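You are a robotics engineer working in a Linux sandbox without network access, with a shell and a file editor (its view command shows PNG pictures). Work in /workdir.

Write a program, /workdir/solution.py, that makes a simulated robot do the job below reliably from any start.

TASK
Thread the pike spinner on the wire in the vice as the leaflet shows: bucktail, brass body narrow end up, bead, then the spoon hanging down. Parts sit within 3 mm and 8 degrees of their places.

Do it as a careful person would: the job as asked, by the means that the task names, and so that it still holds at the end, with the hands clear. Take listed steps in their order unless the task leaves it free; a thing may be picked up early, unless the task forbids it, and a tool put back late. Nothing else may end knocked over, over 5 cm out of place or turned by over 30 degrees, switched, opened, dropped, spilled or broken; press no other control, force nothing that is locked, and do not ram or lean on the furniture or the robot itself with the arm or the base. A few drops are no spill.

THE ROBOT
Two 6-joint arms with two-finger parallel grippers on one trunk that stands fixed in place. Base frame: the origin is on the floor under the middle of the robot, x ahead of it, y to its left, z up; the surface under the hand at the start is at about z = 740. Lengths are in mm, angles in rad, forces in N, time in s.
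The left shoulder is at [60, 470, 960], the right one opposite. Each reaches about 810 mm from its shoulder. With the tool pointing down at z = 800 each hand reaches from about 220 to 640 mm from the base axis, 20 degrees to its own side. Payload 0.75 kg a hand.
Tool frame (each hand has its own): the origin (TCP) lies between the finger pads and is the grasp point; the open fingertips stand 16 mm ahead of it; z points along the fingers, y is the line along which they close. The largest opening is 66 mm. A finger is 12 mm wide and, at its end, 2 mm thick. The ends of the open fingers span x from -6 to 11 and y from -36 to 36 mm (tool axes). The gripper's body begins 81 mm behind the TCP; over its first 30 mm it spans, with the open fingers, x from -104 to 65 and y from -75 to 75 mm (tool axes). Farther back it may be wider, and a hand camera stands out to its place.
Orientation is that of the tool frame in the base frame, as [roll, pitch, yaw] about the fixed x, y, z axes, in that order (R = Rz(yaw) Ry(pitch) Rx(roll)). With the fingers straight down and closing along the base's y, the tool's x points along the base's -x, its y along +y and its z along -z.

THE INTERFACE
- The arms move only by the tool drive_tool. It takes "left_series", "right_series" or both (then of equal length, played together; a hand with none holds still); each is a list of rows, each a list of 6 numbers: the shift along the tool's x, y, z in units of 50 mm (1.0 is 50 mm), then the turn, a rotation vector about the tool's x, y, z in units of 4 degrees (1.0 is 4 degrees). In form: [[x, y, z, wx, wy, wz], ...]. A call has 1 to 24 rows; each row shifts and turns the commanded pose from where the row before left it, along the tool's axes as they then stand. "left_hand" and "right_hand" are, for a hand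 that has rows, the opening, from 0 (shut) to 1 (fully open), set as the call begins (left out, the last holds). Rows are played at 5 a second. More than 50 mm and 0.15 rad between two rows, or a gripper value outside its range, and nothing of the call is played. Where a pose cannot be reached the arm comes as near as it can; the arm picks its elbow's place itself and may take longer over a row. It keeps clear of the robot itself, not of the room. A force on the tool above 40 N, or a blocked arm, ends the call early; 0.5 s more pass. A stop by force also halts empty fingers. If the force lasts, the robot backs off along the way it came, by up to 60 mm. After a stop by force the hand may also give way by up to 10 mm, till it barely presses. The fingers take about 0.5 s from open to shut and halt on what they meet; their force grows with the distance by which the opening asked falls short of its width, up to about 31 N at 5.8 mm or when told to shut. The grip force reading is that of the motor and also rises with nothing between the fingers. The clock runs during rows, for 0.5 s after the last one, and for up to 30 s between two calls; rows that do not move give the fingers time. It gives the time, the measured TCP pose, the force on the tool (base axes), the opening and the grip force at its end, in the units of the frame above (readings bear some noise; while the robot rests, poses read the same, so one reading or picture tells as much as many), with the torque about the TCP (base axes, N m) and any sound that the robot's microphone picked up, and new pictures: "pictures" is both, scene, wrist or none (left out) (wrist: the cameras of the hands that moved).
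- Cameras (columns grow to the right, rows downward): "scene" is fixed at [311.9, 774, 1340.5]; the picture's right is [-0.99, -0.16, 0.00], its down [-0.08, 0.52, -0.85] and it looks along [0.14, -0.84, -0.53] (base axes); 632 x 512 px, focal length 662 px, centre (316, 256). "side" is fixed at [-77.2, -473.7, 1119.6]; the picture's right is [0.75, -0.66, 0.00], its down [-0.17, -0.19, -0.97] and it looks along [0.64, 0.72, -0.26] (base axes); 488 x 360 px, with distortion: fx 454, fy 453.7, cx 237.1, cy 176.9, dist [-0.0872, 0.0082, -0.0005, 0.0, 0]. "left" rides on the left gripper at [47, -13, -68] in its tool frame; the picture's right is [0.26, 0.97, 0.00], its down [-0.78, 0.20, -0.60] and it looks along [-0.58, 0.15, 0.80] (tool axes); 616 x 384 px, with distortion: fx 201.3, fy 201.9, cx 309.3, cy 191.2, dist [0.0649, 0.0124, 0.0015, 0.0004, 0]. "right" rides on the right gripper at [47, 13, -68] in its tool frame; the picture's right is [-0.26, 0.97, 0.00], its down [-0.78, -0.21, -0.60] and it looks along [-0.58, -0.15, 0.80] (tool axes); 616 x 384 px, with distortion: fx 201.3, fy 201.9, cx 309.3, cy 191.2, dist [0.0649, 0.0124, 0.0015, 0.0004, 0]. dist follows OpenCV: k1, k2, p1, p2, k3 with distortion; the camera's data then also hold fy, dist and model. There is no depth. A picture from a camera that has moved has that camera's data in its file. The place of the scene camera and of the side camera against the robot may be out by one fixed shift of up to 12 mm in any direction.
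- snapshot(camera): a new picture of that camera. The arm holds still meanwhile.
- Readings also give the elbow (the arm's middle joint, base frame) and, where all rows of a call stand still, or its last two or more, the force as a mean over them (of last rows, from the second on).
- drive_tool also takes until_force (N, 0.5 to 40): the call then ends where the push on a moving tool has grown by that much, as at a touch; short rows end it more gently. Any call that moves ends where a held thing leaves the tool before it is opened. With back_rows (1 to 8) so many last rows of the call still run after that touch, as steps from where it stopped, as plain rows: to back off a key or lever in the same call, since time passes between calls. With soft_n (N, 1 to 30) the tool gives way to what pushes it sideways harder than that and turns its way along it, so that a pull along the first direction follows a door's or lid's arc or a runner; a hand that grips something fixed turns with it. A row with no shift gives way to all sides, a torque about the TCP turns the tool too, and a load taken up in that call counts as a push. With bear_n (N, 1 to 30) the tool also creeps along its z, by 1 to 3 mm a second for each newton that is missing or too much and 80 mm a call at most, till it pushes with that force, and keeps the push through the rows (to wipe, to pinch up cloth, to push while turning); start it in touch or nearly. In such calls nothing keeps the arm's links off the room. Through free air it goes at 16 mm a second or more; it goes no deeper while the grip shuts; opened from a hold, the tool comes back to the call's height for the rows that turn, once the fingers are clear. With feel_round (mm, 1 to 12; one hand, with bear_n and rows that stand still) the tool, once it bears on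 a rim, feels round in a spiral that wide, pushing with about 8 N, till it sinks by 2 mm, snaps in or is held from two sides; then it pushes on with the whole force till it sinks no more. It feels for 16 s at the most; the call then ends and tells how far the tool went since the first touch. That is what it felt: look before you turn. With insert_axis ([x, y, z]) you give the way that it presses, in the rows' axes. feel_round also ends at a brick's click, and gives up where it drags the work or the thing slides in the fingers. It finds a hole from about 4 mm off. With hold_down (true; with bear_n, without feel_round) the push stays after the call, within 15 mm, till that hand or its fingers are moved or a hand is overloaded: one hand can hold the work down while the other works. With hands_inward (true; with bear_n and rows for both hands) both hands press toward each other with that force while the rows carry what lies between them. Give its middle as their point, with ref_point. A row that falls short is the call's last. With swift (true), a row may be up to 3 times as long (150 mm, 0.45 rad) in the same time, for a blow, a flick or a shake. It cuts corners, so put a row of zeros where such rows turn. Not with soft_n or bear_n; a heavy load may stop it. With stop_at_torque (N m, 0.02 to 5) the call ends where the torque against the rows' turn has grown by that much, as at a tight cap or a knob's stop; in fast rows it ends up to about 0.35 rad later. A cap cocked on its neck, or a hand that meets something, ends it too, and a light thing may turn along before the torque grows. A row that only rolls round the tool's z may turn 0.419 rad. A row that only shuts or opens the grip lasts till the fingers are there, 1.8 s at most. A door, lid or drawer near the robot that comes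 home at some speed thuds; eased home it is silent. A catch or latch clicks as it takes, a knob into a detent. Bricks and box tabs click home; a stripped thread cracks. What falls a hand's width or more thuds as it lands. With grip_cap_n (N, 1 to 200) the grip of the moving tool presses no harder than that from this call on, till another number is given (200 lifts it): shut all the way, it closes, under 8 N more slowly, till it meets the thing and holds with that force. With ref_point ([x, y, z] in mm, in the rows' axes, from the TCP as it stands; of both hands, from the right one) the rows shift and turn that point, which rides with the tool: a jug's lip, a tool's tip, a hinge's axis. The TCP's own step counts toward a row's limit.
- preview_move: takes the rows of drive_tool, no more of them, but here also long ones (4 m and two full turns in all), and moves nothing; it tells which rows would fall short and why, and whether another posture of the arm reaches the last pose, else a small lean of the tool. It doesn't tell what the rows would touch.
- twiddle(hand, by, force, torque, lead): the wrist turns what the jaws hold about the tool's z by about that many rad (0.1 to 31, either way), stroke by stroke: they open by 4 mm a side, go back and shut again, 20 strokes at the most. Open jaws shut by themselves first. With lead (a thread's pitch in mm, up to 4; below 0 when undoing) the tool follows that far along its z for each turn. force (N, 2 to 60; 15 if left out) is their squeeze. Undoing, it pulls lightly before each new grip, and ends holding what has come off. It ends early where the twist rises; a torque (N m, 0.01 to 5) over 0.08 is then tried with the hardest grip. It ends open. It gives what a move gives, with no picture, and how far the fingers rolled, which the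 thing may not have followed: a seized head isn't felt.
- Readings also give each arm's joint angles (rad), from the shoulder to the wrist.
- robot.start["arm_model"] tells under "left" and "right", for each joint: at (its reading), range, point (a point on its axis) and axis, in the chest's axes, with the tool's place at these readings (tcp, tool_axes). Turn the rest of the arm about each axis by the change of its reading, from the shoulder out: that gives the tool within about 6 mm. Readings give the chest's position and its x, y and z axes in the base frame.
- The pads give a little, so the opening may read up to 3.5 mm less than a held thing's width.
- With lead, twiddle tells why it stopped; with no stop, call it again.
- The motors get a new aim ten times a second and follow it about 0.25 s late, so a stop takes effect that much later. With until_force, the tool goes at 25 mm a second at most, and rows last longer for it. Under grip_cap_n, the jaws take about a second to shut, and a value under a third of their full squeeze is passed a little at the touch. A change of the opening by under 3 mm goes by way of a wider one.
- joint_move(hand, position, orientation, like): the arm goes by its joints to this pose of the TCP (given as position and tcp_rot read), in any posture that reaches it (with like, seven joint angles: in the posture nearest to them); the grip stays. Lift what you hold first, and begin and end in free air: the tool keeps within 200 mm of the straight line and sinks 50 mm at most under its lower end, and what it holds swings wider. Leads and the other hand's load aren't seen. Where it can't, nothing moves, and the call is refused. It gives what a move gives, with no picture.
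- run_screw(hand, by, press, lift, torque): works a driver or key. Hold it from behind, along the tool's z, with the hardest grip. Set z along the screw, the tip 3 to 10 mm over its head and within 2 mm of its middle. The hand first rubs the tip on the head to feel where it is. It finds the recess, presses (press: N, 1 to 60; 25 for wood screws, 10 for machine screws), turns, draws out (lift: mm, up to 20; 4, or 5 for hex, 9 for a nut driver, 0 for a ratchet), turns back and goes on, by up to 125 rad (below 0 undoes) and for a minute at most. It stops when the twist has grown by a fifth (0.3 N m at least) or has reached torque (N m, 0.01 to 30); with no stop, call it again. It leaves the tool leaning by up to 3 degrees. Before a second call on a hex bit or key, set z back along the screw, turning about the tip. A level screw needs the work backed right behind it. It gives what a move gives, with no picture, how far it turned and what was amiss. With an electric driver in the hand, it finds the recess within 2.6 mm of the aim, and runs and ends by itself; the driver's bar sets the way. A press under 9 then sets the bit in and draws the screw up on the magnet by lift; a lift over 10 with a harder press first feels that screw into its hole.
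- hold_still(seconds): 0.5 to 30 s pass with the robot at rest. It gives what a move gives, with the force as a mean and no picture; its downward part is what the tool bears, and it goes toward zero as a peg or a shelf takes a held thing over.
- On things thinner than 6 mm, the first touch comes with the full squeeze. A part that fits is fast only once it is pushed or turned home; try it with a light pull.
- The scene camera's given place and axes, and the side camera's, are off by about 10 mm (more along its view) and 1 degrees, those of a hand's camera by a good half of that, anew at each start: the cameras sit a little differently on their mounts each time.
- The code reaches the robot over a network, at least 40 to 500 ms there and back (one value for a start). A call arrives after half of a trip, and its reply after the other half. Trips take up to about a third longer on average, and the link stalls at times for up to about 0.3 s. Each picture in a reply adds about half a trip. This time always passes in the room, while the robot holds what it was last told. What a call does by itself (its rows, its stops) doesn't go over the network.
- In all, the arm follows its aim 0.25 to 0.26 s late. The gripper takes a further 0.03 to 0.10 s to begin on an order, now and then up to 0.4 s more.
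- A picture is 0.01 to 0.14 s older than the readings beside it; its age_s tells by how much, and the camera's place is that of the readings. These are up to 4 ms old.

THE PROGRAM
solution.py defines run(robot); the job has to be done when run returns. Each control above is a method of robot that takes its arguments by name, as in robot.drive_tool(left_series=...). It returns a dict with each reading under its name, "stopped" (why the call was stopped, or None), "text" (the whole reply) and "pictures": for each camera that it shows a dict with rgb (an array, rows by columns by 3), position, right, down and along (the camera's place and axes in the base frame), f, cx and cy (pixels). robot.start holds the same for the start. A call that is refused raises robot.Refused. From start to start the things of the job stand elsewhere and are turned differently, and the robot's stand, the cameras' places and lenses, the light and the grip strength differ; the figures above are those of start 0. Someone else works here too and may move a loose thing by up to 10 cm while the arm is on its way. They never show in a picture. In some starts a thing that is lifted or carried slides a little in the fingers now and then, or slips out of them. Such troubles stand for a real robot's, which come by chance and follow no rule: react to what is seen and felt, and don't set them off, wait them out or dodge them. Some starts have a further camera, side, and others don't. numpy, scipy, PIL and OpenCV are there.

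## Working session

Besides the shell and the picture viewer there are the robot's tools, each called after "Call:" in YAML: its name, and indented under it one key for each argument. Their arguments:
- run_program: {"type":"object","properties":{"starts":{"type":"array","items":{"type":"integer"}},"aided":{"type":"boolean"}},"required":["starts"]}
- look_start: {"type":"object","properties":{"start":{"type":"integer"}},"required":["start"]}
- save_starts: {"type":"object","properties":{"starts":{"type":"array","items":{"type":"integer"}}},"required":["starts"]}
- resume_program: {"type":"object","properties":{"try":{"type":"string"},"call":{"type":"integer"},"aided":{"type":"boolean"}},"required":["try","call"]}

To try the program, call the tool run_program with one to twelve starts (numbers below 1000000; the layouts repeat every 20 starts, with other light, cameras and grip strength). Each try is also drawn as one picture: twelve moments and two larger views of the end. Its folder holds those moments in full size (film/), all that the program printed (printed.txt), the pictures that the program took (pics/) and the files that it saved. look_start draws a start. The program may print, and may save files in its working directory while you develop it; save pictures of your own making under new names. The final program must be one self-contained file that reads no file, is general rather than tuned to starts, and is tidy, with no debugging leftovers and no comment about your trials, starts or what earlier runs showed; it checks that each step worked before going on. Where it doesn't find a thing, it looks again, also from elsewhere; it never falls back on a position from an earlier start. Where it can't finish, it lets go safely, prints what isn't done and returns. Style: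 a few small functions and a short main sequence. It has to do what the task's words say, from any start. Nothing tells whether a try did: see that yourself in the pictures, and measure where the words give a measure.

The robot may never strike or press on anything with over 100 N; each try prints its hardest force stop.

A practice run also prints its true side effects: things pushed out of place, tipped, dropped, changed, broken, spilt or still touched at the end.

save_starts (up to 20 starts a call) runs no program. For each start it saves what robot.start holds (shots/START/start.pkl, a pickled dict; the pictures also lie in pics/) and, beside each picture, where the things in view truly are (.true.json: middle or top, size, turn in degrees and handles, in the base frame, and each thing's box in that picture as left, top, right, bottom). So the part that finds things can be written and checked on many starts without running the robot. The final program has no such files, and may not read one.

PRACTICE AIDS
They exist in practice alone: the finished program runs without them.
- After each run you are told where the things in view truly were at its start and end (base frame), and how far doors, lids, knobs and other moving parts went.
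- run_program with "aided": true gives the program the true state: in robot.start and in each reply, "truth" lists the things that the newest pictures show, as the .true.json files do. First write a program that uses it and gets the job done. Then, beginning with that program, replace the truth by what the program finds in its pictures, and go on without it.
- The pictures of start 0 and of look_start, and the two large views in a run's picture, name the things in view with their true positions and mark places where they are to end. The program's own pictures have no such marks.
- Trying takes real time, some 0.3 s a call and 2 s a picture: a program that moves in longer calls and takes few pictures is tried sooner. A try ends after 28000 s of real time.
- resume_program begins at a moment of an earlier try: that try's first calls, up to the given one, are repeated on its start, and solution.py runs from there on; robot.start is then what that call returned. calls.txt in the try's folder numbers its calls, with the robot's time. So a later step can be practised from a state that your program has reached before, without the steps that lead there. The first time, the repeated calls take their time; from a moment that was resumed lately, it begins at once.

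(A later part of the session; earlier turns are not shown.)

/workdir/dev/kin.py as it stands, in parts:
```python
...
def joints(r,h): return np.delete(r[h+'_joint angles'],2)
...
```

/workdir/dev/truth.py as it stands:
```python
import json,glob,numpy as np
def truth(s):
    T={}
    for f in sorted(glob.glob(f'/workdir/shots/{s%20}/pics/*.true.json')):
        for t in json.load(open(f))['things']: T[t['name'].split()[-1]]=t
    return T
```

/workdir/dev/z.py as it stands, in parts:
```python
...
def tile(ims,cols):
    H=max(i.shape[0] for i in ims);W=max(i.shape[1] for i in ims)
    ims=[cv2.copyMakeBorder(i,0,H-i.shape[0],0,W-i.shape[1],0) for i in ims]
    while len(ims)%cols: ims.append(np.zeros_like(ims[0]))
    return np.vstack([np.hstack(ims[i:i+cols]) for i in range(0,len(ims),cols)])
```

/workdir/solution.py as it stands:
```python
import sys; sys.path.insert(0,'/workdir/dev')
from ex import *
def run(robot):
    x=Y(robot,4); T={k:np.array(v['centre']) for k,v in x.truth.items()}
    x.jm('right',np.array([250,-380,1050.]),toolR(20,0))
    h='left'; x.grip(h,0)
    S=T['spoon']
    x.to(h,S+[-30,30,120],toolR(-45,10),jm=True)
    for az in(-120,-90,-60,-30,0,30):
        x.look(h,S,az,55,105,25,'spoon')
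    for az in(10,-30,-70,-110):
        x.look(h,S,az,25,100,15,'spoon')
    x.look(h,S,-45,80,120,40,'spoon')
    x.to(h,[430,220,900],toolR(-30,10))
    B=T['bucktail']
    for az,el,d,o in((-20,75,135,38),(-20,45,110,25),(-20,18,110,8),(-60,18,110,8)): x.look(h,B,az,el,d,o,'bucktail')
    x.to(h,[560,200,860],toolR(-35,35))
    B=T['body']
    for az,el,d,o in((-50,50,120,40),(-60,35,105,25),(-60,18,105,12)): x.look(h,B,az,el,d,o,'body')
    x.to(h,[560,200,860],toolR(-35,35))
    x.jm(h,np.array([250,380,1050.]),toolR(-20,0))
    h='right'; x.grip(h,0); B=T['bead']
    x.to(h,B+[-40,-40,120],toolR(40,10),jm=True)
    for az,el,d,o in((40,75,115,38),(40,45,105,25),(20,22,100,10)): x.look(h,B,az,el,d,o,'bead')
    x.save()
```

```bash
mkdir -p /workdir/src && cd /workdir && cat > src/a_base.py <<'E'
"""Thread the pike spinner on the wire in the vice: bucktail, brass body, bead, spoon.

Places are in mm in the board's frame: the origin lies under the vice, x points away from the robot
and z is the base frame's. Poses are 4 x 4 matrices; a part's z runs along its bore, towards its top.
"""
from functools import cached_property
from itertools import product

import cv2
import numpy as np
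from scipy.ndimage import gaussian_filter1d
from scipy.optimize import least_squares
from scipy.spatial.transform import Rotation

TABLE, BOARD, WIRE_TOP = 740.0, 750.0, 942.0
BOARD_HALF = np.array([110.0, 210.0])
LEAFLET_HALF, LEAFLET_LENGTH, LEAFLET_LEAN = 210.0, 303.0, np.radians(30)
POST, PINS = (-45, -150), [(20, 155), (-45, 95), (20, -100)]
UP = np.array([0.0, 0.0, 1.0])
OPEN = 66.0


class Trouble(Exception):
    """A step did not work."""


# ---------------------------------------------------------------- geometry

def rot_y(angle):
    c, s = np.cos(angle), np.sin(angle)
    return np.array([[c, 0, s], [0, 1, 0], [-s, 0, c]])


def rot_z(angle):
    c, s = np.cos(angle), np.sin(angle)
    return np.array([[c, -s, 0], [s, c, 0], [0, 0, 1]])


def rot_about(degrees):
    """Rotation matrix of a rotation vector given in degrees."""
    return cv2.Rodrigues(np.radians(np.asarray(degrees, float)))[0]


def frame(place=(0, 0, 0), axes=np.eye(3)):
    pose = np.eye(4)
    pose[:3, :3], pose[:3, 3] = axes, place
    return pose


def inverse(pose):
    return frame(-pose[:3, 3] @ pose[:3, :3], pose[:3, :3].T)


def moved(pose, points):
    return np.asarray(points, float) @ pose[:3, :3].T + pose[:3, 3]


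def nudged(pose, shift, turn=(0, 0, 0)):
    """The pose shifted and turned (degrees) about its own origin, along its parent's axes."""
    return frame(pose[:3, 3] + shift, rot_about(turn) @ pose[:3, :3])


def pointing(heading, tilt, roll=0):
    """Tool axes for fingers that lean by tilt from straight down towards heading (all degrees)."""
    return rot_z(np.radians(heading)) @ rot_y(np.radians(180 - tilt)) @ rot_z(np.radians(roll))


def unit(vectors):
    return vectors / (np.linalg.norm(vectors, axis=-1, keepdims=True) + 1e-9)


def bearing(vector):
    return np.degrees(np.arctan2(vector[1], vector[0]))


def wrapped(degrees):
    return (degrees + 180) % 360 - 180


def along_sides(corners, step):
    """Points spread along a chain of corners, and the chain's direction at each."""
    points, ways = [], []
    for a, b in zip(np.array(corners[:-1], float), np.array(corners[1:], float)):
        count = max(2, int(np.linalg.norm(b - a) / step))
        points.append(a + (b - a) * np.linspace(0.06, 0.94, count)[:, None])
        ways.append(np.tile(unit(b - a), (count, 1)))
    return np.vstack(points), np.vstack(ways)


def ground(points):
    """Height of the board or the table under the points."""
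    return np.where((np.abs(np.asarray(points)[..., :2]) < BOARD_HALF + 1).all(-1), BOARD, TABLE)


E
cat > src/b_view.py <<'E'
# ---------------------------------------------------------------- pictures

class View:
    """A picture with its lens and its camera's pose."""

    def __init__(self, picture, arm=None):
        self.rgb = cv2.GaussianBlur(picture["rgb"].astype(np.float32), (0, 0), 0.6)
        self.focal = np.array([picture["f"], picture.get("fy", picture["f"])])
        self.centre = np.array([picture["cx"], picture["cy"]])
        self.dist = np.array(picture.get("dist", np.zeros(5)), float)
        self.pose = frame(picture["position"], np.transpose([picture[k] for k in ("right", "down", "along")]))
        if arm:
            self.joints = arm.joints
            self.pose = arm.tool() @ arm.mount

    def project(self, points):
        """Pixels of points given in the camera's own frame."""
        x, y = np.moveaxis(points[..., :2] / np.maximum(points[..., 2:], 0.1), -1, 0)
        r2 = x * x + y * y
        k1, k2, p1, p2 = self.dist[:4]
        gain = 1 + k1 * r2 + k2 * r2 * r2 + 2 * p1 * y + 2 * p2 * x
        return np.stack([x * gain + p2 * r2, y * gain + p1 * r2], -1) * self.focal + self.centre

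    def pixels(self, points):
        return self.project(moved(inverse(self.pose), points))

    @cached_property
    def light(self):
        return self.rgb.max(2)

    @cached_property
    def warmth(self):
        """High on wood, low on the grey board and on paper, undefined on and next to black things."""
        red, blue = self.rgb[..., 0], self.rgb[..., 2]
        return np.where(cv2.erode(self.light, np.ones((3, 3))) > 35, 100 * (red - blue) / (red + blue + 10), np.nan)

    @cached_property
    def tone(self):
        """Colours on a scale that makes edges in light and in shade alike."""
        return 30 * np.log(self.rgb + 25)


def sample(image, pixels):
    """The image's values at the pixels; undefined outside it."""
    grid = np.clip(pixels, -9, 9999).reshape(-1, pixels.shape[-2], 2).astype(np.float32)
    values = cv2.remap(image, grid, None, cv2.INTER_LINEAR, borderValue=(np.nan,) * 4)
    return values.reshape(pixels.shape[:-1] + image.shape[2:])


def steps_across(image, pixels, normals, reach):
    """Offsets along the normals and how steeply the image rises (or its colour changes) at each."""
    offsets = np.arange(-reach - 3, reach + 3.1, 0.5)
    profile = sample(image, pixels[:, None] + offsets[:, None] * normals[:, None])
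    slope = 2 * gaussian_filter1d(profile, 1.4, axis=1, order=1, truncate=3)
    slope = np.linalg.norm(slope, axis=2) if slope.ndim == 3 else slope
    return offsets[5:-5], np.nan_to_num(slope[:, 5:-5])


def nearest_edges(image, pixels, normals, reach):
    """The clearest edge within reach along each normal, nearer ones preferred, and its strength."""
    offsets, slope = steps_across(image, pixels, normals, reach)
    inner = slope[:, 1:-1]
    peaks = inner * ((inner >= slope[:, :-2]) & (inner > slope[:, 2:]))
    best = (peaks * (1 - 0.6 * (offsets[1:-1] / (reach + 1)) ** 2)).argmax(1)
    rows = np.arange(len(pixels))
    before, top, after = (slope[rows, best + k] for k in range(3))
    offset = offsets[best + 1] + 0.25 * np.clip((before - after) / (before - 2 * top + after - 1e-6), -2, 2)
    return pixels + offset[:, None] * normals, peaks[rows, best]


def drawn_lines(points, ways):
    """An outline of fixed lines; the image rises towards the right of their direction in the picture."""
    def outline(view, pose):
        way = unit(view.project(moved(pose, points + ways)) - view.project(moved(pose, points)))
        return points, np.c_[-way[:, 1], way[:, 0]]
    return outline


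def fit_edges(views, image, outline, placed, spread, reaches, least):
    """Fit a shape to the edges in the views.

    placed(x, view) is the shape's pose in the camera's frame for the unknowns x, which are expected within
    spread of zero. outline(view, pose) gives points on the shape's outline and their normals in the picture.
    Returns x and, for each view, the share of the outline that lies on an edge.
    """
    x = np.zeros(len(spread))
    for reach in reaches:
        sights = []
        for view in views:
            pose = placed(x, view)
            points, normals = outline(view, pose)
            if len(points):
                found, strength = nearest_edges(getattr(view, image), view.project(moved(pose, points)), normals, reach)
                clear = strength > least
                sights.append((view, points[clear], found[clear], normals[clear], len(points)))

        def misses(guess):
            return [((view.project(moved(placed(guess, view), points)) - found) * normals).sum(1)
                    for view, points, found, normals, _ in sights]

        def costs(guess):
            scale = max(0.5, reach / 5)
            off = np.concatenate(misses(guess) + [[]]) / scale
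            return np.r_[np.sign(off) * np.sqrt(np.log1p(off * off)), guess / spread]

        x = least_squares(costs, x, x_scale=spread, max_nfev=10, ftol=1e-3).x
    return x, np.array([(np.abs(off) < 1).sum() / sight[-1] for off, sight in zip(misses(x), sights)] or [0])


E
cat > src/c_arm.py <<'E'
# ---------------------------------------------------------------- the arms

UPPER_ARM, FOREARM, HAND, ELBOW_BEND = 305.9, 300.0, 199.8, 0.1974
LOWEST = np.array([-2.9, -1.7, 0.2, -1.7, -1.75, -2.98])
HIGHEST = np.array([2.9, 1.17, 2.95, 1.7, 2.1, 2.98])
FRICTION = np.array([4, 11, 5, 2.5, 2.5, 2.5]) * 1e-3
NEGLIGIBLE = np.array([0.3, 0.3, 0.4, 4, 1, 4]) * 1e-3
STILL = [0.0] * 6


class Arm:
    """One arm: its kinematics, the errors of its readings and a drive that makes up for its soft joints."""

    def __init__(self, robot, side):
        self.robot, self.side = robot, side
        self.sign = 1 if side == "right" else -1
        self.shoulder = np.array(robot.start["chest position"]) + [60, -470 * self.sign, 0]
        axes = [[-0.256 * self.sign, 0.9666, 0], [-0.777, -0.2055 * self.sign, -0.5955], [-0.576, -0.1525 * self.sign, 0.803]]
        self.mount = frame([47.5, 12.8 * self.sign, -68.2], Rotation.from_matrix(np.transpose(axes)).as_matrix())
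        self.base, self.offsets, self.flange = frame(), np.zeros(6), frame()
        self.lead = np.array([-FRICTION, FRICTION])
        self.read(robot.start)
        self.aim = self.joints - self.sag(self.joints)

    def chain(self, q):
        """Elbow, wrist and tool pose in the base frame for the joint angles q."""
        waist = rot_z(self.sign * q[0])
        forearm = waist @ rot_y(q[1] + q[2])
        hand = forearm @ rot_z(self.sign * q[3]) @ rot_y(q[4]) @ rot_z(self.sign * q[5])
        elbow = self.shoulder + UPPER_ARM * waist @ rot_y(q[1] + ELBOW_BEND)[:, 2]
        wrist = elbow + FOREARM * forearm[:, 2]
        return elbow, wrist, frame(wrist + HAND * hand[:, 2], hand)

    def unchain(self, pose):
        """Both sets of joint angles for a tool pose in the base frame; none where it is too far."""
        wrist = pose[:3, 3] - HAND * pose[:3, 2] - self.shoulder
        span = np.linalg.norm(wrist)
        if not 100 < span < UPPER_ARM + FOREARM - 0.5:
            return []
        lean, heading = np.arccos(wrist[2] / span), np.arctan2(wrist[1], wrist[0])
        upper = lean - np.arccos((span ** 2 + UPPER_ARM ** 2 - FOREARM ** 2) / (2 * span * UPPER_ARM)) - ELBOW_BEND
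        fore = lean + np.arccos((span ** 2 - UPPER_ARM ** 2 + FOREARM ** 2) / (2 * span * FOREARM))
        m = (rot_z(heading) @ rot_y(fore)).T @ pose[:3, :3]
        return [np.array([self.sign * heading, upper, fore - upper, self.sign * np.arctan2(k * m[1, 2], k * m[0, 2]),
                          k * np.arccos(np.clip(m[2, 2], -1, 1)), self.sign * np.arctan2(k * m[2, 1], -k * m[2, 0])])
                for k in (1, -1)]

    def tool(self, q=None):
        """Where the tool truly is when the joints read q (or as they read now)."""
        return self.base @ self.chain((self.joints if q is None else q) + self.offsets)[2] @ self.flange

    def solve(self, pose, near=None, bend=0.25):
        """Joint readings that put the tool truly at the pose with the wrist bent, or None."""
        options = [q - self.offsets for q in self.unchain(inverse(self.base) @ pose @ inverse(self.flange))]
        if options:
            q = min(options, key=lambda q: abs(q[3]) if near is None else np.abs(q - near).sum())
            slack = 0 if near is None else np.array([0, 0.03, 0.1, 0.3, 0.04, 0.04])
            if (q > LOWEST - slack).all() and (q < HIGHEST + slack).all() and abs(q[4]) > bend:
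                return q
        return None

    def sag(self, q):
        """By how much the arm's weight turns each joint away from its command."""
        elbow, wrist, tool = self.chain(q)
        out = rot_z(self.sign * q[0])[:, 0]
        upper, fore, hand = (elbow - self.shoulder) @ out, (wrist - elbow) @ out, HAND * tool[:3, 2] @ out
        return np.array([0, 0.045 * upper + 0.03 * fore + 0.012 * hand, 0.028 * fore + 0.012 * hand, 0, 0, 0]) * 1e-3

    def read(self, reply):
        self.width = reply[self.side + "_grip_width"]
        self.joints = np.delete(reply[self.side + "_joint angles"], 2)
        axes = Rotation.from_euler("xyz", reply[self.side + "_tcp_rot"]).as_matrix()
        finer = min(self.unchain(frame(reply[self.side + "_position"], axes)) or [self.joints],
                    key=lambda q: np.abs(q - self.joints).sum())
        if np.abs(finer - self.joints).max() < 0.02:
            self.joints = finer
        if reply.get("stopped"):
            self.aim = self.joints
        return reply

    def play(self, rows, **options):
        return self.read(self.robot.drive_tool(**{self.side + "_series": rows}, **options))

    def swing(self, goal):
        """A free move by the joints."""
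        aim = goal - self.sag(goal)
        pose = self.chain(aim)[2]
        turn = Rotation.from_matrix(pose[:3, :3]).as_euler("xyz")
        reply = self.robot.joint_move(hand=self.side, position=pose[:3, 3].tolist(), orientation=turn.tolist(),
                                      like=np.insert(aim, 2, 0).tolist())
        self.aim = aim
        if self.read(reply).get("stopped"):
            raise Trouble(f"the {self.side} arm met something")

    def rows_to(self, aim, pace):
        """Rows that carry the command to the joint angles aim, by at most pace mm each."""
        span = np.linalg.norm(self.chain(aim)[2][:3, 3] - self.chain(self.aim)[2][:3, 3])
        count = int(max(span / pace, np.abs(aim - self.aim).sum() / 0.1)) + 1
        poses = [self.chain(q)[2] for q in np.linspace(self.aim, aim, count + 1)]
        steps = [inverse(a) @ b for a, b in zip(poses, poses[1:])]
        self.aim = aim
        return [np.r_[step[:3, 3] / 50, Rotation.from_matrix(step[:3, :3]).as_rotvec(degrees=True) / 4].tolist()
                for step in steps]

    def drive(self, goal, pace=10, learn=0.7):
        """Move the joints to goal, leading each by what its weight and friction took the last time."""
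        way = np.sign(goal - self.joints) * (np.abs(goal - self.joints) > NEGLIGIBLE)
        lead = self.lead.mean(0) + way * np.diff(self.lead, axis=0)[0] / 2
        rows = self.rows_to(self.joints - self.sag(self.joints) + lead, 30)
        rows += self.rows_to(goal - self.sag(goal) + lead, pace) + [STILL]
        for first in range(0, len(rows), 24):
            if self.play(rows[first:first + 24]).get("stopped"):
                raise Trouble(f"the {self.side} hand met something")
        for row, sense in enumerate((-1, 1)):
            self.lead[row] += learn * np.clip(goal - self.joints, -0.008, 0.008) * (way == sense)

    def go(self, pose, within=1.0, tries=4, **options):
        """Bring the tool to a pose nearby; returns by how much it falls short."""
        goal = self.solve(pose, self.joints, bend=0.08)
        if goal is None:
            raise Trouble(f"the {self.side} hand cannot get there")
        for _ in range(tries):
            self.drive(goal, **options)
            short = pose[:3, 3] - self.tool()[:3, 3]
            if np.linalg.norm(short) < within:
                break
        return short

    def grip(self, width, **options):
        self.play([STILL] * 5, **{self.side + "_hand": min(width / OPEN, 1)}, **options)

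    def look(self):
        return View(self.play([STILL], pictures="wrist")["pictures"][self.side], self)


E
cat > src/d_room.py <<'E'
# ---------------------------------------------------------------- keeping clear

CORNERS = np.array(list(product((-1, 1), repeat=3)))


def finger_extent(back):
    """Least x, greatest x and thickness of a finger, so far back from its tip."""
    return -1.9 - 0.356 * back, 8.3 + 0.185 * back, 1.5 + 0.474 * back


def hand_boxes(sign, width):
    """Middles and half sizes of boxes that enclose a hand, in its tool frame."""
    boxes = [[(32, 12.8 * sign - 18, -115), (63, 12.8 * sign + 18, -58)], [(-35, -75, -150), (35, 75, -81)],
             [(-104, -35, -160), (-35, 35, -81)], [(-45, -45, -230), (45, 45, -150)]]
    slices = (0, 3, 7, 12, 19, 28, 40, 56, 76, 97)
    for (front, back), side in product(zip(slices, slices[1:]), (-1, 1)):
        low, high, thick = finger_extent(min(back, 70))
        boxes.append([(low, side * width / 2, 16 - back), (high, side * (width / 2 + thick), 16 - front)])
    boxes = np.array(boxes)
    return boxes.mean(1), np.abs(boxes[:, 1] - boxes[:, 0]) / 2


def column(x, y, low, high, radius, step=8):
    return [(x, y, z, radius) for z in np.linspace(low, high, int((high - low) / step) + 2)]


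class Room:
    """What is known of the things on the table, and how far an arm stays from them."""

    def __init__(self, arms):
        self.arms = arms
        self.wire = frame([0, 0, WIRE_TOP])
        self.leaflet = frame([125, 0, TABLE])
        self.loose = {}
        self.fixed = np.array(column(*POST, BOARD, 816, 5) + [(x, y, BOARD + 4, 3) for x, y in PINS])
        rim = [(38 * np.cos(a), 38 * np.sin(a), BOARD + 4, 8) for a in np.linspace(0, 2 * np.pi, 24)]
        self.vice = np.array(rim + column(0, 0, 770, 795, 22) + column(0, 0, 810, 885, 11) + column(0, 0, 890, WIRE_TOP, 2))

    def behind_leaflet(self, points):
        """How deep the points lie in the leaflet's wedge; negative outside."""
        x, y, z = np.moveaxis(moved(inverse(self.leaflet), points), -1, 0)
        return np.minimum(np.minimum(x * np.cos(LEAFLET_LEAN) - z * np.sin(LEAFLET_LEAN), LEAFLET_HALF - np.abs(y)),
                          LEAFLET_LENGTH * np.cos(LEAFLET_LEAN) - z)

    def obstacles(self, arm, but=()):
        """Balls (x, y, z, radius) that enclose everything in the arm's way."""
        balls = [self.fixed] + [self.vice + np.r_[self.wire[:2, 3], 0, 0]] * ("vice" not in but)
        balls += [part.balls() for name, part in self.loose.items() if name not in but]
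        for other in self.arms:
            if other is not arm:
                hand = [(0, 0, 0), (0, 0, -45), (0, 35, -105), (0, -35, -105), (-65, 0, -115), (40, 0, -85), (0, 0, -180)]
                balls += [np.c_[moved(other.tool(), hand), [38, 55, 50, 50, 50, 35, 55]], self.links(other, other.joints)]
        return np.vstack(balls)

    @staticmethod
    def links(arm, q):
        elbow, wrist, _ = arm.chain(q + arm.offsets)
        return np.c_[moved(arm.base, np.linspace(elbow, wrist, 6)), np.full(6, 45)]

    def gauge(self, arm, width, but=(), load=None):
        """A function that tells the arm's least distance from all things for given joint angles."""
        middles, halves = hand_boxes(arm.sign, width)
        if load is not None:
            middles, halves = np.r_[middles, load[:, :3]], np.r_[halves, np.tile(load[:, 3:], 3)]
        corners = (middles[:, None] + CORNERS * halves[:, None]).reshape(-1, 3)
        balls = self.obstacles(arm, but)

        def clearance(q):
            tool, links = arm.tool(q), self.links(arm, q)
            points = moved(tool, corners)
            outside = np.maximum(np.abs(moved(inverse(tool), balls[:, :3])[:, None] - middles) - halves, 0)
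            apart = np.linalg.norm(links[:, None, :3] - balls[:, :3], axis=2) - balls[:, 3] - links[:, 3:]
            return min((points[:, 2] - ground(points)).min(), -self.behind_leaflet(points).max(),
                       (np.sqrt((outside ** 2).sum(2).min(1)) - balls[:, 3]).min(), apart.min(),
                       -self.behind_leaflet(links[:, :3]).max() - 45, links[:, 2].min() - BOARD - 45,
                       moved(inverse(arm.base), points)[:, 0].min() - 170)
        return clearance


def route(start, goal, clearance, margin):
    """Joint angles to pass on a free way from start to goal."""
    ends = [(q, min(margin, clearance(q) - 2)) for q in (start, goal)]

    def free(a, b):
        way = np.linspace(a, b, int(np.abs((b - a) * [2, 2, 1.5, 0.7, 0.7, 0.4]).sum() / 0.05) + 2)
        return all(clearance(q) > min([margin] + [near + 40 * np.abs(q - end).max() for end, near in ends])
                   for q in way[np.argsort(np.abs(np.linspace(-1, 1, len(way))))])

    if free(start, goal):
        return [goal]
    random = np.random.default_rng(0)
    for scatter in np.linspace(0.05, 0.6, 300):
        lift = np.array([0, -1, 0, 0, 0, 0]) * scatter * random.uniform(0.3, 1.5)
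        shares = (random.uniform(0, 1, 1), (0, 1))[random.integers(2)]
        vias = [np.clip(start + share * (goal - start) + lift + random.normal(0, scatter / 2, 6), LOWEST, HIGHEST)
                for share in shares]
        if all(free(a, b) for a, b in zip([start] + vias, vias + [goal])):
            return vias + [goal]
    raise Trouble("there is no free way")


def travel(room, arm, goal, margin=25, load=None):
    """Take the arm to the joint angles goal, round everything."""
    start = arm.joints
    for stop in route(start, goal, room.gauge(arm, arm.width, load=load), margin):
        for q in np.linspace(start, stop, int(np.abs((stop - start) * [1, 1, 1, 0.6, 0.6, 0.4]).max() / 0.6) + 2)[1:]:
            arm.swing(q)
        start = stop


def park(room, arm):
    """Take the arm up and to its own side."""
    goal = np.array([0.15, -0.25, 1.75, 0, 1.3, 0])
    if np.abs(arm.joints - goal).max() > 0.1:
        travel(room, arm, goal)


def heading_of(arm, point):
    """The direction in which the arm faces the point, in degrees."""
    return bearing(point - moved(arm.base, arm.shoulder))


def viewpoint(room, arm, target, distance, heading, tilt, margin):
    """Joint angles from which the hand's camera sees the target from about this side, or None."""
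    clearance = room.gauge(arm, OPEN)
    changes = product((0, 15, -15, 30, -30, 50, -50), (0, -10, 10, -20, 20, 35), (0, 30, -30, 60, -60), (0, 20, 45))
    for turn, lean, roll, back in sorted(changes, key=lambda c: np.abs(c) @ [1, 1.2, 0.4, 1]):
        sight = pointing(heading + turn, tilt + lean, roll)
        axes = sight @ rot_y(np.radians(18))
        q = arm.solve(frame(target - (distance + back) * sight[:, 2] - axes @ arm.mount[:3, 3], axes), bend=0.15)
        if q is not None and clearance(q) > margin:
            return q
    return None


E
cat > src/e_cal.py <<'E'
# ---------------------------------------------------------------- calibration on the board

BOARD_OUTLINE = drawn_lines(*along_sides([(x * BOARD_HALF[0], y * BOARD_HALF[1], BOARD) for x, y in
                                          ((-1, -1), (1, -1), (1, 1), (-1, 1), (-1, -1))], 6))


def plan_grid(xs, ys, z):
    return np.stack(np.broadcast_arrays(xs[:, None], ys, z), -1).astype(float)


def find_board(views):
    """The board's rough pose in the frame in which the views' cameras are given."""
    xs, ys = np.arange(200, 900, 4), np.arange(-550, 600, 4)
    total = 0
    for view in views:
        warmth = sample(view.warmth, view.pixels(plan_grid(xs, ys, BOARD)))
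        known = np.isfinite(warmth).astype(np.float32)
        around = cv2.blur(np.nan_to_num(warmth), (15, 15)) / (cv2.blur(known, (15, 15)) + 1e-6)
        total = total + np.nan_to_num(np.clip(around - warmth, -6, 6))
    options = []
    for yaw in np.radians(np.arange(-30, 31, 2)):
        local = plan_grid(np.arange(-220, 221, 4), np.arange(-260, 261, 4), 0) @ rot_z(yaw)
        inside = (BOARD_HALF - np.abs(local[..., :2])).min(-1)
        match = cv2.matchTemplate(total, (np.sign(inside) * (np.abs(inside) < 20)).astype(np.float32), cv2.TM_CCORR)
        i, j = np.unravel_index(match.argmax(), match.shape)
        options.append((match.max(), xs[i] + 220, ys[j] + 260, yaw))
    _, x, y, yaw = max(options)
    return frame([x, y, 0], rot_z(yaw))


def finger_outline():
    """Points on the open fingers' edges as the hand's own camera sees them, and the edges' directions."""
    points, ways = [], []
    for side in (-1, 1):
        y = side * OPEN / 2
        for edge in ([(2.6, y + side * 11.7, -8), (-1.9, y + side * 0.6, 16)], [(-1.9, y, 16), (8.3, y, 16)],
                     [(8.3, y, 16), (20.4, y + side * 3.3, -18)]):
            edge_points, edge_ways = along_sides(edge, 2)
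            points.append(edge_points)
            ways.append(edge_ways * side)
    return np.vstack(points), np.vstack(ways)
E
python3 - <<'E'
import pickle
k,x=pickle.load(open('/workdir/dev/ff.pkl','rb')); print(x[:6])
E
```

```text
[ 8.32826841 -1.91494403  0.35619067  0.1853092   0.47369095  0.09603158]
```

```bash
cd /workdir && python3 - <<'E'
s=open('src/e_cal.py').read()
s=s[:s.index('def finger_outline')]
s+='''def contrast(view, image, inner, outer, most):
    """How much the image rises from the inner to the outer points, for each set of them."""
    rise = sample(image, view.pixels(outer)) - sample(image, view.pixels(inner))
    return np.nan_to_num(np.clip(rise, -most, most)).mean(-1)


def finger_edges():
    """Points on the open fingers' edges as the hand's own camera sees them, and the edges' directions."""
    points, ways = [], []
    for side in (-1, 1):
        y = side * OPEN / 2
        for edge in ([(13, y + side * 12.5, -9), (8.5, y + side * 1.1, 15)], [(6.5, y, 16), (0, y, 16)],
                     [(-2.3, y + side * 0.1, 15), (-15.1, y + side * 3.55, -21)]):
            edge_points, edge_ways = along_sides(edge, 1.8)
            points.append(edge_points)
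            ways.append(edge_ways * side)
    return np.vstack(points), np.vstack(ways)


def fit_mount(arm, views):
    """Find from the open fingers in its pictures where the camera sits on the hand."""
    view = copy(views[0])
    view.light = np.median([each.light for each in views], axis=0)
    outline = drawn_lines(*finger_edges())
    points, normals = outline(view, inverse(arm.mount))
    shifts = np.array(list(product(np.arange(-16, 17, 1.6), repeat=3)))
    pixels = view.project(moved(inverse(arm.mount), points - shifts[:, None]))
    dim = np.minimum(view.light, 70)
    rough = nudged(arm.mount, shifts[np.nansum(sample(dim, pixels + 3 * normals) - sample(dim, pixels - 3 * normals), 1).argmax()])
    x, share = fit_edges([view], "light", outline, lambda x, _: inverse(nudged(rough, x[:3], x[3:])),
                         np.array([3, 3, 3, 0.3, 0.3, 0.3]), (5, 3, 2), 5)
    if share[0] < 0.5:
        raise Trouble(f"the {arm.side} camera does not show its fingers")
    arm.mount = nudged(rough, x[:3], x[3:])


def fit_arm(arm, views):
    """Find from the board's edges in its pictures by how much the arm's readings are out."""
    def placed(x, view):
        arm.base, arm.offsets, arm.flange = nudged(rough, x[:3]), x[3:9], nudged(frame(), x[9:12], x[12:])
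        return inverse(arm.tool(view.joints) @ arm.mount)

    for view in views:
        view.pose = arm.chain(view.joints)[2] @ arm.mount
    rough = inverse(find_board(views))
    spread = np.repeat([20, 0.04, 1.0, 0.3], [3, 6, 3, 3])
    x, shares = fit_edges(views, "warmth", BOARD_OUTLINE, placed, spread, (25, 15, 8, 4, 2), 2)
    for view in views:
        view.pose = inverse(placed(x, view))
    if np.median(shares) < 0.15:
        raise Trouble(f"the {arm.side} camera does not show the board")


def overview(room, arm):
    """Pictures of the board and the table round it, from varied postures."""
    views = []
    for x, y, distance, turn, tilt in ((-60, 190, 290, 25, 15), (40, 150, 330, -25, 25), (40, 40, 330, 20, 45),
                                       (-90, 60, 300, -30, 5), (-60, 120, 300, -10, 55)):
        target = np.array([x, -arm.sign * y, BOARD])
        q = viewpoint(room, arm, target, distance, heading_of(arm, target) + arm.sign * turn, tilt, 60)
        if q is not None:
            travel(room, arm, q, 55)
            views.append(arm.look())
    park(room, arm)
    return views


def fixed_view(robot, pose=None):
    """A picture of the scene camera; unless its pose is given, that is found from the board."""
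    view = View(robot.snapshot(camera="scene")["pictures"]["scene"])
    if pose is None:
        rough = inverse(find_board([view])) @ view.pose
        x, _ = fit_edges([view], "warmth", BOARD_OUTLINE, lambda x, _: inverse(nudged(rough, x[:3], x[3:])),
                         np.array([20, 20, 20, 1.5, 1.5, 1.5]), (12, 6, 3, 2), 2)
        pose = nudged(rough, x[:3], x[3:])
    view.pose = pose
    return view


def leaflet_edges(inset):
    """Points along the leaflet's foot and lower sides, so far inside them."""
    up, half = np.array([np.sin(LEAFLET_LEAN), 0, np.cos(LEAFLET_LEAN)]), np.array([0, LEAFLET_HALF - inset, 0])
    foot = inset * up if inset > 0 else np.array([inset, 0, 0])
    return np.vstack([np.linspace(foot - 0.9 * half, foot + 0.9 * half, 24)]
                     + [np.linspace(15 * up + side * half, 100 * up + side * half, 8) for side in (-1, 1)])


def find_leaflet(views):
    """The pose of the middle of the leaflet's front foot."""
    best = np.array([160.0, 0, 0])
    for inset, step, counts in ((8, (6, 10, 2), (10, 6, 8)), (4, (1.5, 3, 0.5), (5, 4, 5))):
        options = best + step * np.array(list(product(*(range(-n, n + 1) for n in counts))))
        poses = np.array([frame([x, y, TABLE], rot_z(np.radians(yaw))) for x, y, yaw in options])
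        inner, outer = (leaflet_edges(d) @ poses[:, :3, :3].transpose(0, 2, 1) + poses[:, None, :3, 3] for d in (inset, -inset))
        pick = sum(contrast(view, view.warmth, inner, outer, 40) for view in views).argmax()
        best = options[pick]
    return poses[pick]


def set_up(robot):
    """Calibrate both arms and the scene camera against the board; returns the room and the pictures taken."""
    arms = [Arm(robot, "left"), Arm(robot, "right")]
    room = Room(arms)
    board = find_board([View(robot.start["pictures"]["scene"])])
    for arm in arms:
        arm.base = inverse(board)
        arm.grip(OPEN)
    for arm in arms:
        park(room, arm)
    views = []
    for arm in arms:
        own = overview(room, arm)
        fit_mount(arm, own)
        fit_arm(arm, own)
        views += own
    views.append(fixed_view(robot))
    room.scene = views[-1].pose
    room.leaflet = find_leaflet(views)
    return room, views


'''
open('src/e_cal.py','w').write(s)
s=open('src/a_base.py').read().replace('from functools','from copy import copy\nfrom functools'); open('src/a_base.py','w').write(s)
E
cat > build.sh <<'E'
#!/bin/bash
# usage: build.sh [exp.py]  -> dev/sol.py (library); solution.py = wrapper running the experiment, or the plain program
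cd /workdir; cat src/[a-z]_*.py > dev/sol.py
if [ -z "$1" ]; then cp dev/sol.py solution.py; else
printf 'import sys\nsys.path.insert(0,"/workdir/dev")\n' > solution.py; cat "$1" >> solution.py; fi
E
chmod +x build.sh
cat > dev/hook.py <<'E'
import sol,pickle,time,copy,numpy as np
from sol import *
np.set_printoptions(precision=2, suppress=True, linewidth=170)
class Rec:
    """records truth and counts calls"""
    def __init__(s,robot): s.robot=robot; s.start=robot.start; s.truth={}; s.n=0; s.last=robot.start; s.note(robot.start)
    def note(s,r):
        for t in r.get('truth') or []: s.truth[t['name'].split()[-1]]=t
        if 'time' in r: s.last=r
        if r.get('stopped'): print('STOP call',s.n,r['stopped'])
    def __getattr__(s,k):
        f=getattr(s.robot,k)
        def g(**a):
            r=f(**a); s.n+=1; s.note(r); return r
        return g
def slim(v):
    v=copy.copy(v); v.__dict__={k:x for k,x in v.__dict__.items() if k in('rgb','focal','centre','dist','pose','joints','tool','width','hands')}; v.rgb=v.rgb.astype(np.float16); return v
def fat(v): v.rgb=v.rgb.astype(np.float32); return v
def armstate(a): return {k:v for k,v in a.__dict__.items() if k!='robot'}
def mkarm(d,robot=None):
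    a=Arm.__new__(Arm); a.__dict__.update(d); a.robot=robot; return a
def save(name,o): pickle.dump(o,open(name,'wb'))
def load(name): return pickle.load(open(name,'rb'))
E
cat > dev/x1.py <<'E'
from hook import *
def run(robot):
    robot=Rec(robot); t=time.process_time()
    fe=sol.fit_edges
    def f(views,image,*a):
        x,s=fe(views,image,*a); print(image,x,s); return x,s
    sol.fit_edges=f
    room,views=set_up(robot)
    for a in room.arms: print(a.side,'mount',a.mount[:3,3],'base',a.base[:3,3],'off',np.degrees(a.offsets),'fl',a.flange[:3,3])
    print('leaflet',room.leaflet[:3,3],bearing(room.leaflet[:3,0]),'calls',robot.n,'t',robot.last['time'],'cpu',time.process_time()-t)
    save('cal.pkl',dict(views=[slim(v) for v in views],arms=[armstate(a) for a in room.arms],leaflet=room.leaflet,truth=robot.truth))
E
./build.sh dev/x1.py; cd dev; python3 - <<'E'
from hook import *
from truth import truth
class R: pass
for s in range(20):
    r=R(); r.start=load(f'/workdir/shots/{s}/start.pkl')
    t=time.time(); b=find_board([View(r.start['pictures']['scene'])])
    arms=[Arm(r,'left'),Arm(r,'right')]; room=Room(arms)
    for a in arms: a.base=inverse(b)
    out=[]
    def swing(self,q): self.joints=q; out.append('.')
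    Arm.swing=swing; Arm.look=lambda self: out.append('L')
    t1=time.time()
    for a in arms: park(room,a)
    for a in arms: overview(room,a); out.append('|')
    print(s,b[:2,3]-truth(s)['vice']['centre'][:2],round(bearing(b[:3,0])),round(t1-t,2),round(time.time()-t1,2),''.join(out))
print(arms[0].chain(arms[0].joints)[2])
E
```

```text
0 [-12.  28.] 0 0.22 0.59 ....L.L.L..L..L.|..L.L.L..L...L..|
1 [ 0. -8.] 0 0.2 0.59 ....L.L.L..L..L.|...L.L..L..L...L..|
2 [ 16. -20.] 0 0.16 0.52 ......L.L.L..L..L.|..L.L.L..L...L.|
3 [8. 4.] -2 0.18 0.51 ......L.L.L..L...L.|..L.L.L...L...L.|
4 [-20.  12.] 0 0.2 0.54 ....L.L.L..L..L.|..L.L.L..L...L..|
5 [20.  0.] 2 0.14 0.58 .....L.L.L..L...L.|..L.L.L...L....L.|
6 [ 4. -8.] 0 0.17 0.51 ....L.L.L..L..L.|...L.L..L..L...L..|
7 [16.  0.] 2 0.17 0.51 ....L.L.L..L..L.|...L..L.L..L..L..|
8 [10. 22.] 0 0.19 0.54 .....L.L.L..L...L.|..L.L.L..L...L..|
9 [-12.   8.] 0 0.19 0.56 .....L.L.L..L...L.|..L.L.L..L...L..|
10 [-36.   8.] 0 0.18 0.55 ....L.L.L..L...L.|..L.L.L..L..L..|
11 [-12.  28.] 0 0.19 0.55 ....L.L.L..L..L.|...L..L..L..L...L..|
12 [-20. -24.] 2 0.18 0.54 ......L.L.L..L..L..|.L.L.L..L..L.|
13 [ 2. -2.] 0 0.19 0.58 ......L.L.L..L...L.|..L.L.L..L...L.|
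14 [16. -8.] 0 0.19 0.58 ......L.L.L..L..L.|..L.L.L..L....L.|
15 [16.  0.] 0 0.19 0.59 .....L.L.L...L...L.|..L.L.L..L...L.|
16 [-10.   6.] 0 0.2 0.58 ......L.L.L..L...L.|..L.L.L..L...L..|
17 [16.  8.] 0 0.2 0.61 .....L.L..L..L...L..|..L.L.L..L...L..|
18 [16. 20.] 0 0.2 0.61 .....L.L.L..L...L.|..L.L.L..L..L.|
19 [ 0. 12.] -2 0.19 0.6 ....L.L.L..L..L.|..L..L..L..L...L..|
[[  -0.93    0.15    0.33  406.17]
 [   0.14    0.99   -0.05  417.78]
 [  -0.33    0.     -0.94 1098.24]
 [   0.      0.      0.      1.  ]]
```

Call:
run_program:
  starts: [0,5,10,16,18]
  aided: true

```text
start 0: the program crashed; ended at 48 s after 35 calls; force stops 0; side effects: none; picture: runs/009_start0/film.png
truly, at the start (base frame, mm): yellow bucktail middle [379.0, 71.0, 760.0], turned -82.0 degrees; brass spinner body middle [423.0, -58.0, 764.0], turned 108.0 degrees; red bead middle [569.0, 209.0, 757.0], turned 145.0 degrees; spinner spoon middle [436.0, -15.0, 758.0], turned 155.0 degrees; spinner vice middle [520.0, 50.0, 846.0], turned -90.0 degrees; spinner board middle [520.0, 50.0, 779.0], turned -90.0 degrees
truly, at the end (base frame, mm): yellow bucktail middle [379.0, 71.0, 760.0], turned -82.0 degrees; brass spinner body middle [423.0, -58.0, 764.0], turned 108.0 degrees; red bead middle [569.0, 209.0, 757.0], turned 145.0 degrees; spinner spoon middle [436.0, -15.0, 758.0], turned 155.0 degrees
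light [ 0.54 -0.29 -3.74  0.28 -0.14 -0.41] [1.]
warmth [-28.91 -43.4    0.52  -0.05   0.01  -0.01  -0.07  -0.    -0.01   0.09   1.28  -1.03   0.29  -0.02   0.01] [0.61 0.47 0.79 0.78 0.75]
light [ 0.37 -0.4  -2.12  0.03  0.03 -0.15] [0.97]
warmth [ -0.6  -49.44   8.69   0.02   0.02  -0.01   0.06  -0.06  -0.02   0.16  -0.82  -1.44  -0.48  -0.26  -0.02] [0.72 0.58 0.7  0.84 0.86]
warmth [-6.32 21.53 -9.12 -1.62 -0.49 -0.12] [0.75]
left mount [ 57.64 -16.29 -76.74] base [-554.57  -48.75    0.52] off [-2.85  0.3  -0.33 -3.75 -0.08 -0.53] fl [ 0.09  1.28 -1.03]
right mount [ 52.67  18.8  -65.52] base [-517.05  -53.41    8.69] off [ 1.01  1.23 -0.77  3.51 -3.53 -1.1 ] fl [ 0.16 -0.82 -1.44]
leaflet [169.  10. 740.] -4.0 calls 35 t 46.8 cpu 4.438862355
Traceback (most recent call last):
  File "solution.py", line 13, in run
    save('cal.pkl',dict(views=[slim(v) for v in views],arms=[armstate(a) for a in room.arms],leaflet=room.leaflet,truth=robot.truth))
                               ~~~~^^^
  File "/workdir/dev/hook.py", line 17, in slim
    v=copy.copy(v); v.__dict__={k:x for k,x in v.__dict__.items() if k in('rgb','focal','centre','dist','pose','joints','tool','width','hands')}; v.rgb=v.rgb.astype(np.float16); return v
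      ^^^^^^^^^
AttributeError: 'function' object has no attribute 'copy'

start 5: the program crashed; ended at 61 s after 38 calls; force stops 0; side effects: none; picture: runs/009_start5/film.png
truly, at the start (base frame, mm): yellow bucktail middle [522.0, 154.0, 770.0], turned -144.0 degrees; brass spinner body middle [533.0, -285.0, 747.0], turned 23.0 degrees; red bead middle [543.0, -201.0, 757.0], turned -83.0 degrees; spinner spoon middle [367.0, -37.0, 744.0], turned 27.0 degrees; spinner vice middle [520.0, -50.0, 846.0], turned -90.0 degrees; spinner board middle [520.0, -50.0, 779.0], turned -90.0 degrees; pike spinner leaflet middle [771.0, -68.0, 873.0], turned -95.0 degrees
truly, at the end (base frame, mm): yellow bucktail middle [522.0, 154.0, 770.0], turned -144.0 degrees; brass spinner body middle [533.0, -285.0, 747.0], turned 23.0 degrees; red bead middle [543.0, -201.0, 757.0], turned -83.0 degrees; spinner spoon middle [367.0, -37.0, 744.0], turned 27.0 degrees
light [ 0.28 -0.61 -3.68 -0.12  0.15 -0.01] [1.]
warmth [21.69 -5.72 -0.47  0.    0.   -0.    0.01  0.04  0.01 -0.   -0.23 -1.17  0.14  0.11 -0.01] [0.64 0.37 0.69 0.58 0.69]
light [-0.4  -0.15 -1.36  0.21  0.14 -0.27] [1.]
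warmth [10.    0.03 -4.06 -0.01  0.   -0.01  0.01  0.03 -0.01  0.11  0.61 -2.23 -0.13  0.11 -0.01] [0.65 0.43 0.64 0.73 0.69]
warmth [ 7.28  1.26  2.73 -0.19  0.83  0.23] [0.99]
left mount [ 50.98 -15.01 -76.68] base [-510.31   52.28   -0.47] off [ 0.07  0.01 -0.15  0.56  2.5   0.3 ] fl [-0.   -0.23 -1.17]
right mount [ 45.5   12.65 -67.96] base [-518.     50.03   -4.06] off [-0.43  0.18 -0.83  0.83  1.67 -0.62] fl [ 0.11  0.61 -2.23]
leaflet [157. -13. 740.] -5.0 calls 38 t 59.2 cpu 4.35052918
Traceback (most recent call last):
  File "solution.py", line 13, in run
    save('cal.pkl',dict(views=[slim(v) for v in views],arms=[armstate(a) for a in room.arms],leaflet=room.leaflet,truth=robot.truth))
                               ~~~~^^^
  File "/workdir/dev/hook.py", line 17, in slim
    v=copy.copy(v); v.__dict__={k:x for k,x in v.__dict__.items() if k in('rgb','focal','centre','dist','pose','joints','tool','width','hands')}; v.rgb=v.rgb.astype(np.float16); return v
      ^^^^^^^^^
AttributeError: 'function' object has no attribute 'copy'

start 10: the program crashed; ended at 54 s after 35 calls; force stops 0; side effects: none; picture: runs/009_start10/film.png
truly, at the start (base frame, mm): yellow bucktail middle [423.0, -34.0, 770.0], turned 1.0 degrees; brass spinner body middle [668.0, 159.0, 747.0], turned -99.0 degrees; red bead middle [547.0, 281.0, 747.0], turned 64.0 degrees; spinner spoon middle [437.0, 9.0, 758.0], turned 152.0 degrees; spinner vice middle [520.0, 50.0, 846.0], turned -90.0 degrees; spinner board middle [520.0, 50.0, 779.0], turned -90.0 degrees
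truly, at the end (base frame, mm): yellow bucktail middle [423.0, -34.0, 770.0], turned 1.0 degrees; brass spinner body middle [668.0, 159.0, 747.0], turned -99.0 degrees; red bead middle [547.0, 281.0, 747.0], turned 64.0 degrees; spinner spoon middle [437.0, 9.0, 758.0], turned 152.0 degrees
light [-0.18 -0.34 -1.99 -0.26  0.03  0.37] [1.]
warmth [-11.57  14.3   -0.93  -0.    -0.    -0.     0.02  -0.02  -0.03   0.33   0.05  -1.41   0.3    0.     0.03] [0.67 0.57 0.75 0.71 0.83]
light [ 0.43  0.8  -2.74  0.26 -0.3   0.4 ] [1.]
warmth [-10.37  -5.11   3.49   0.     0.01  -0.    -0.01  -0.02  -0.01   0.76  -0.66  -2.78  -0.09  -0.33  -0.01] [0.95 0.47 0.67 0.66 0.67]
warmth [-8.39 -1.06 -2.78  0.27 -0.23 -0.42] [0.3]
left mount [ 50.52 -13.14 -66.99] base [-523.57  -47.7    -0.93] off [-0.05 -0.08 -0.15  0.96 -1.42 -1.57] fl [ 0.33  0.05 -1.41]
right mount [ 44.73   7.2  -64.54] base [-522.37  -47.11    3.49] off [ 0.01  0.62 -0.2  -0.51 -0.92 -0.37] fl [ 0.76 -0.66 -2.78]
leaflet [185.5   6.  740. ] 3.5000000000000004 calls 35 t 52.3 cpu 4.491440817000001
Traceback (most recent call last):
  File "solution.py", line 13, in run
    save('cal.pkl',dict(views=[slim(v) for v in views],arms=[armstate(a) for a in room.arms],leaflet=room.leaflet,truth=robot.truth))
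                               ~~~~^^^
  File "/workdir/dev/hook.py", line 17, in slim
    v=copy.copy(v); v.__dict__={k:x for k,x in v.__dict__.items() if k in('rgb','focal','centre','dist','pose','joints','tool','width','hands')}; v.rgb=v.rgb.astype(np.float16); return v
      ^^^^^^^^^
AttributeError: 'function' object has no attribute 'copy'

start 16: the program crashed; ended at 54 s after 39 calls; force stops 0; side effects: none; picture: runs/009_start16/film.png
truly, at the start (base frame, mm): yellow bucktail middle [505.0, 261.0, 750.0], turned -174.0 degrees; brass spinner body middle [575.0, 116.0, 764.0], turned -12.0 degrees; red bead middle [589.0, -218.0, 747.0], turned -11.0 degrees; spinner spoon middle [457.0, -145.0, 751.0], turned -172.0 degrees; spinner vice middle [570.0, 0.0, 846.0], turned -90.0 degrees; spinner board middle [570.0, 0.0, 779.0], turned -90.0 degrees
truly, at the end (base frame, mm): yellow bucktail middle [505.0, 261.0, 750.0], turned -174.0 degrees; brass spinner body middle [575.0, 116.0, 764.0], turned -12.0 degrees; red bead middle [589.0, -218.0, 747.0], turned -11.0 degrees; spinner spoon middle [457.0, -145.0, 751.0], turned -172.0 degrees
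light [ 0.85 -0.23 -2.79 -0.52 -0.33  0.41] [1.]
warmth [17.75 14.91  0.12  0.03  0.01 -0.01  0.02  0.02  0.04 -0.09  1.03 -2.86  0.4  -0.1  -0.04] [0.71 0.33 0.72 0.71 0.78]
light [ 0.63  0.66 -1.89  0.58  0.06 -0.31] [1.]
warmth [-20.35   4.     0.22  -0.04   0.    -0.01   0.01  -0.02  -0.06   0.1    0.32  -0.43  -0.04   0.05  -0.06] [0.65 0.49 0.72 0.74 0.83]
warmth [ 6.43 -2.46  3.25  0.08  0.35  0.16] [0.84]
left mount [ 41.95  -5.03 -61.39] base [-549.97   -2.91    0.12] off [ 1.61  0.38 -0.43  0.97  1.17  2.28] fl [-0.09  1.03 -2.86]
right mount [ 51.33  10.26 -63.69] base [-592.49   -1.97    0.22] off [-2.31  0.2  -0.41  0.48 -1.17 -3.3 ] fl [ 0.1   0.32 -0.43]
leaflet [179.5  23.  740. ] 3.0000000000000004 calls 39 t 52.6 cpu 4.495475124
Traceback (most recent call last):
  File "solution.py", line 13, in run
    save('cal.pkl',dict(views=[slim(v) for v in views],arms=[armstate(a) for a in room.arms],leaflet=room.leaflet,truth=robot.truth))
                               ~~~~^^^
  File "/workdir/dev/hook.py", line 17, in slim
    v=copy.copy(v); v.__dict__={k:x for k,x in v.__dict__.items() if k in('rgb','focal','centre','dist','pose','joints','tool','width','hands')}; v.rgb=v.rgb.astype(np.float16); return v
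      ^^^^^^^^^
AttributeError: 'function' object has no attribute 'copy'

start 18: the program crashed; ended at 50 s after 35 calls; force stops 0; side effects: none; picture: runs/009_start18/film.png
truly, at the start (base frame, mm): yellow bucktail middle [658.0, -175.0, 749.0], turned -74.0 degrees; brass spinner body middle [513.0, -254.0, 764.0], turned 141.0 degrees; red bead middle [498.0, 183.0, 748.0], turned -161.0 degrees; spinner spoon middle [544.0, -205.0, 758.0], turned -170.0 degrees; spinner vice middle [520.0, -50.0, 846.0], turned -90.0 degrees; spinner board middle [520.0, -50.0, 779.0], turned -90.0 degrees
truly, at the end (base frame, mm): yellow bucktail middle [658.0, -175.0, 749.0], turned -74.0 degrees; brass spinner body middle [513.0, -254.0, 764.0], turned 141.0 degrees; red bead middle [498.0, 183.0, 748.0], turned -161.0 degrees; spinner spoon middle [544.0, -205.0, 758.0], turned -170.0 degrees
light [-0.25 -0.03 -2.03 -0.22 -0.13  0.25] [1.]
warmth [-28.57 -71.64   8.51  -0.09   0.02  -0.01  -0.04   0.06   0.     1.35   1.69  -1.58  -0.01  -0.2   -0.  ] [0.6  0.21 0.62 0.77 0.73]
light [-0.91  0.42 -0.04  0.05  0.13  0.34] [1.]
warmth [37.18 -8.3  -0.72  0.03  0.01 -0.01  0.03  0.06  0.02 -0.18  1.33 -0.75  0.11  0.06  0.02] [0.64 0.35 0.61 0.68 0.72]
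warmth [ 3.6  17.64  5.98 -0.96  0.31 -0.21] [0.78]
left mount [ 42.45 -12.83 -68.63] base [-558.3    54.42    8.51] off [-5.44  1.4  -0.59 -2.52  3.26  0.19] fl [ 1.35  1.69 -1.58]
right mount [ 43.39  16.42 -71.44] base [-493.17   48.24   -0.72] off [ 1.49  0.46 -0.8   1.79  3.54  1.14] fl [-0.18  1.33 -0.75]
leaflet [169.   0. 740.] -3.5000000000000004 calls 35 t 48.2 cpu 4.517100364
Traceback (most recent call last):
  File "solution.py", line 13, in run
    save('cal.pkl',dict(views=[slim(v) for v in views],arms=[armstate(a) for a in room.arms],leaflet=room.leaflet,truth=robot.truth))
                               ~~~~^^^
  File "/workdir/dev/hook.py", line 17, in slim
    v=copy.copy(v); v.__dict__={k:x for k,x in v.__dict__.items() if k in('rgb','focal','centre','dist','pose','joints','tool','width','hands')}; v.rgb=v.rgb.astype(np.float16); return v
      ^^^^^^^^^
AttributeError: 'function' object has no attribute 'copy'
```

```bash
cd /workdir && sed -i 's/^import sol,pickle,time,copy,numpy/import sol,pickle,time,numpy/; s/copy\.copy(v)/copy(v)/' dev/hook.py && cat >> dev/hook.py <<'E'
import builtins
def log(*a):
    with open('log.txt','a') as f: builtins.print(*a,file=f)
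def rel(robot,k):
    return np.array(robot.truth[k]['centre'])-np.array(robot.start_vice)*[1,1,0]
E
sed -i 's/axes = sight @ rot_y(np.radians(18))/axes = sight @ rot_y(np.radians(15))/' src/d_room.py
cat > dev/x1.py <<'E'
from hook import *
class Ball:
    def __init__(s,p): s.p=p
    def balls(s): return np.array([np.r_[s.p,22]])
def run(robot):
    robot=Rec(robot); robot.start_vice=robot.truth['vice']['centre']
    room,views=set_up(robot)
    for k in('bucktail','body','bead','spoon'): room.loose[k]=Ball(rel(robot,k))
    close={}
    for arm in room.arms:
        for k,b in room.loose.items():
            if min(room.arms,key=lambda a:np.linalg.norm(moved(a.base,a.shoulder)-b.p)) is not arm: continue
            close[k]=[]
            for turn,tilt in((-45,40),(0,10),(45,40)):
                q=viewpoint(room,arm,b.p,135,heading_of(arm,b.p)+turn,tilt,15)
                if q is None: log('no view',k,turn); continue
                travel(room,arm,q,20); v=arm.look(); v.tool=arm.tool(); close[k].append(slim(v)); log(k,(arm.joints-q)*1000)
        park(room,arm)
    save('cal.pkl',dict(views=[slim(v) for v in views],close=close,arms=[armstate(a) for a in room.arms],leaflet=room.leaflet,truth=robot.truth,vice=robot.start_vice))
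E
./build.sh dev/x1.py
```

```text
(no output)
```

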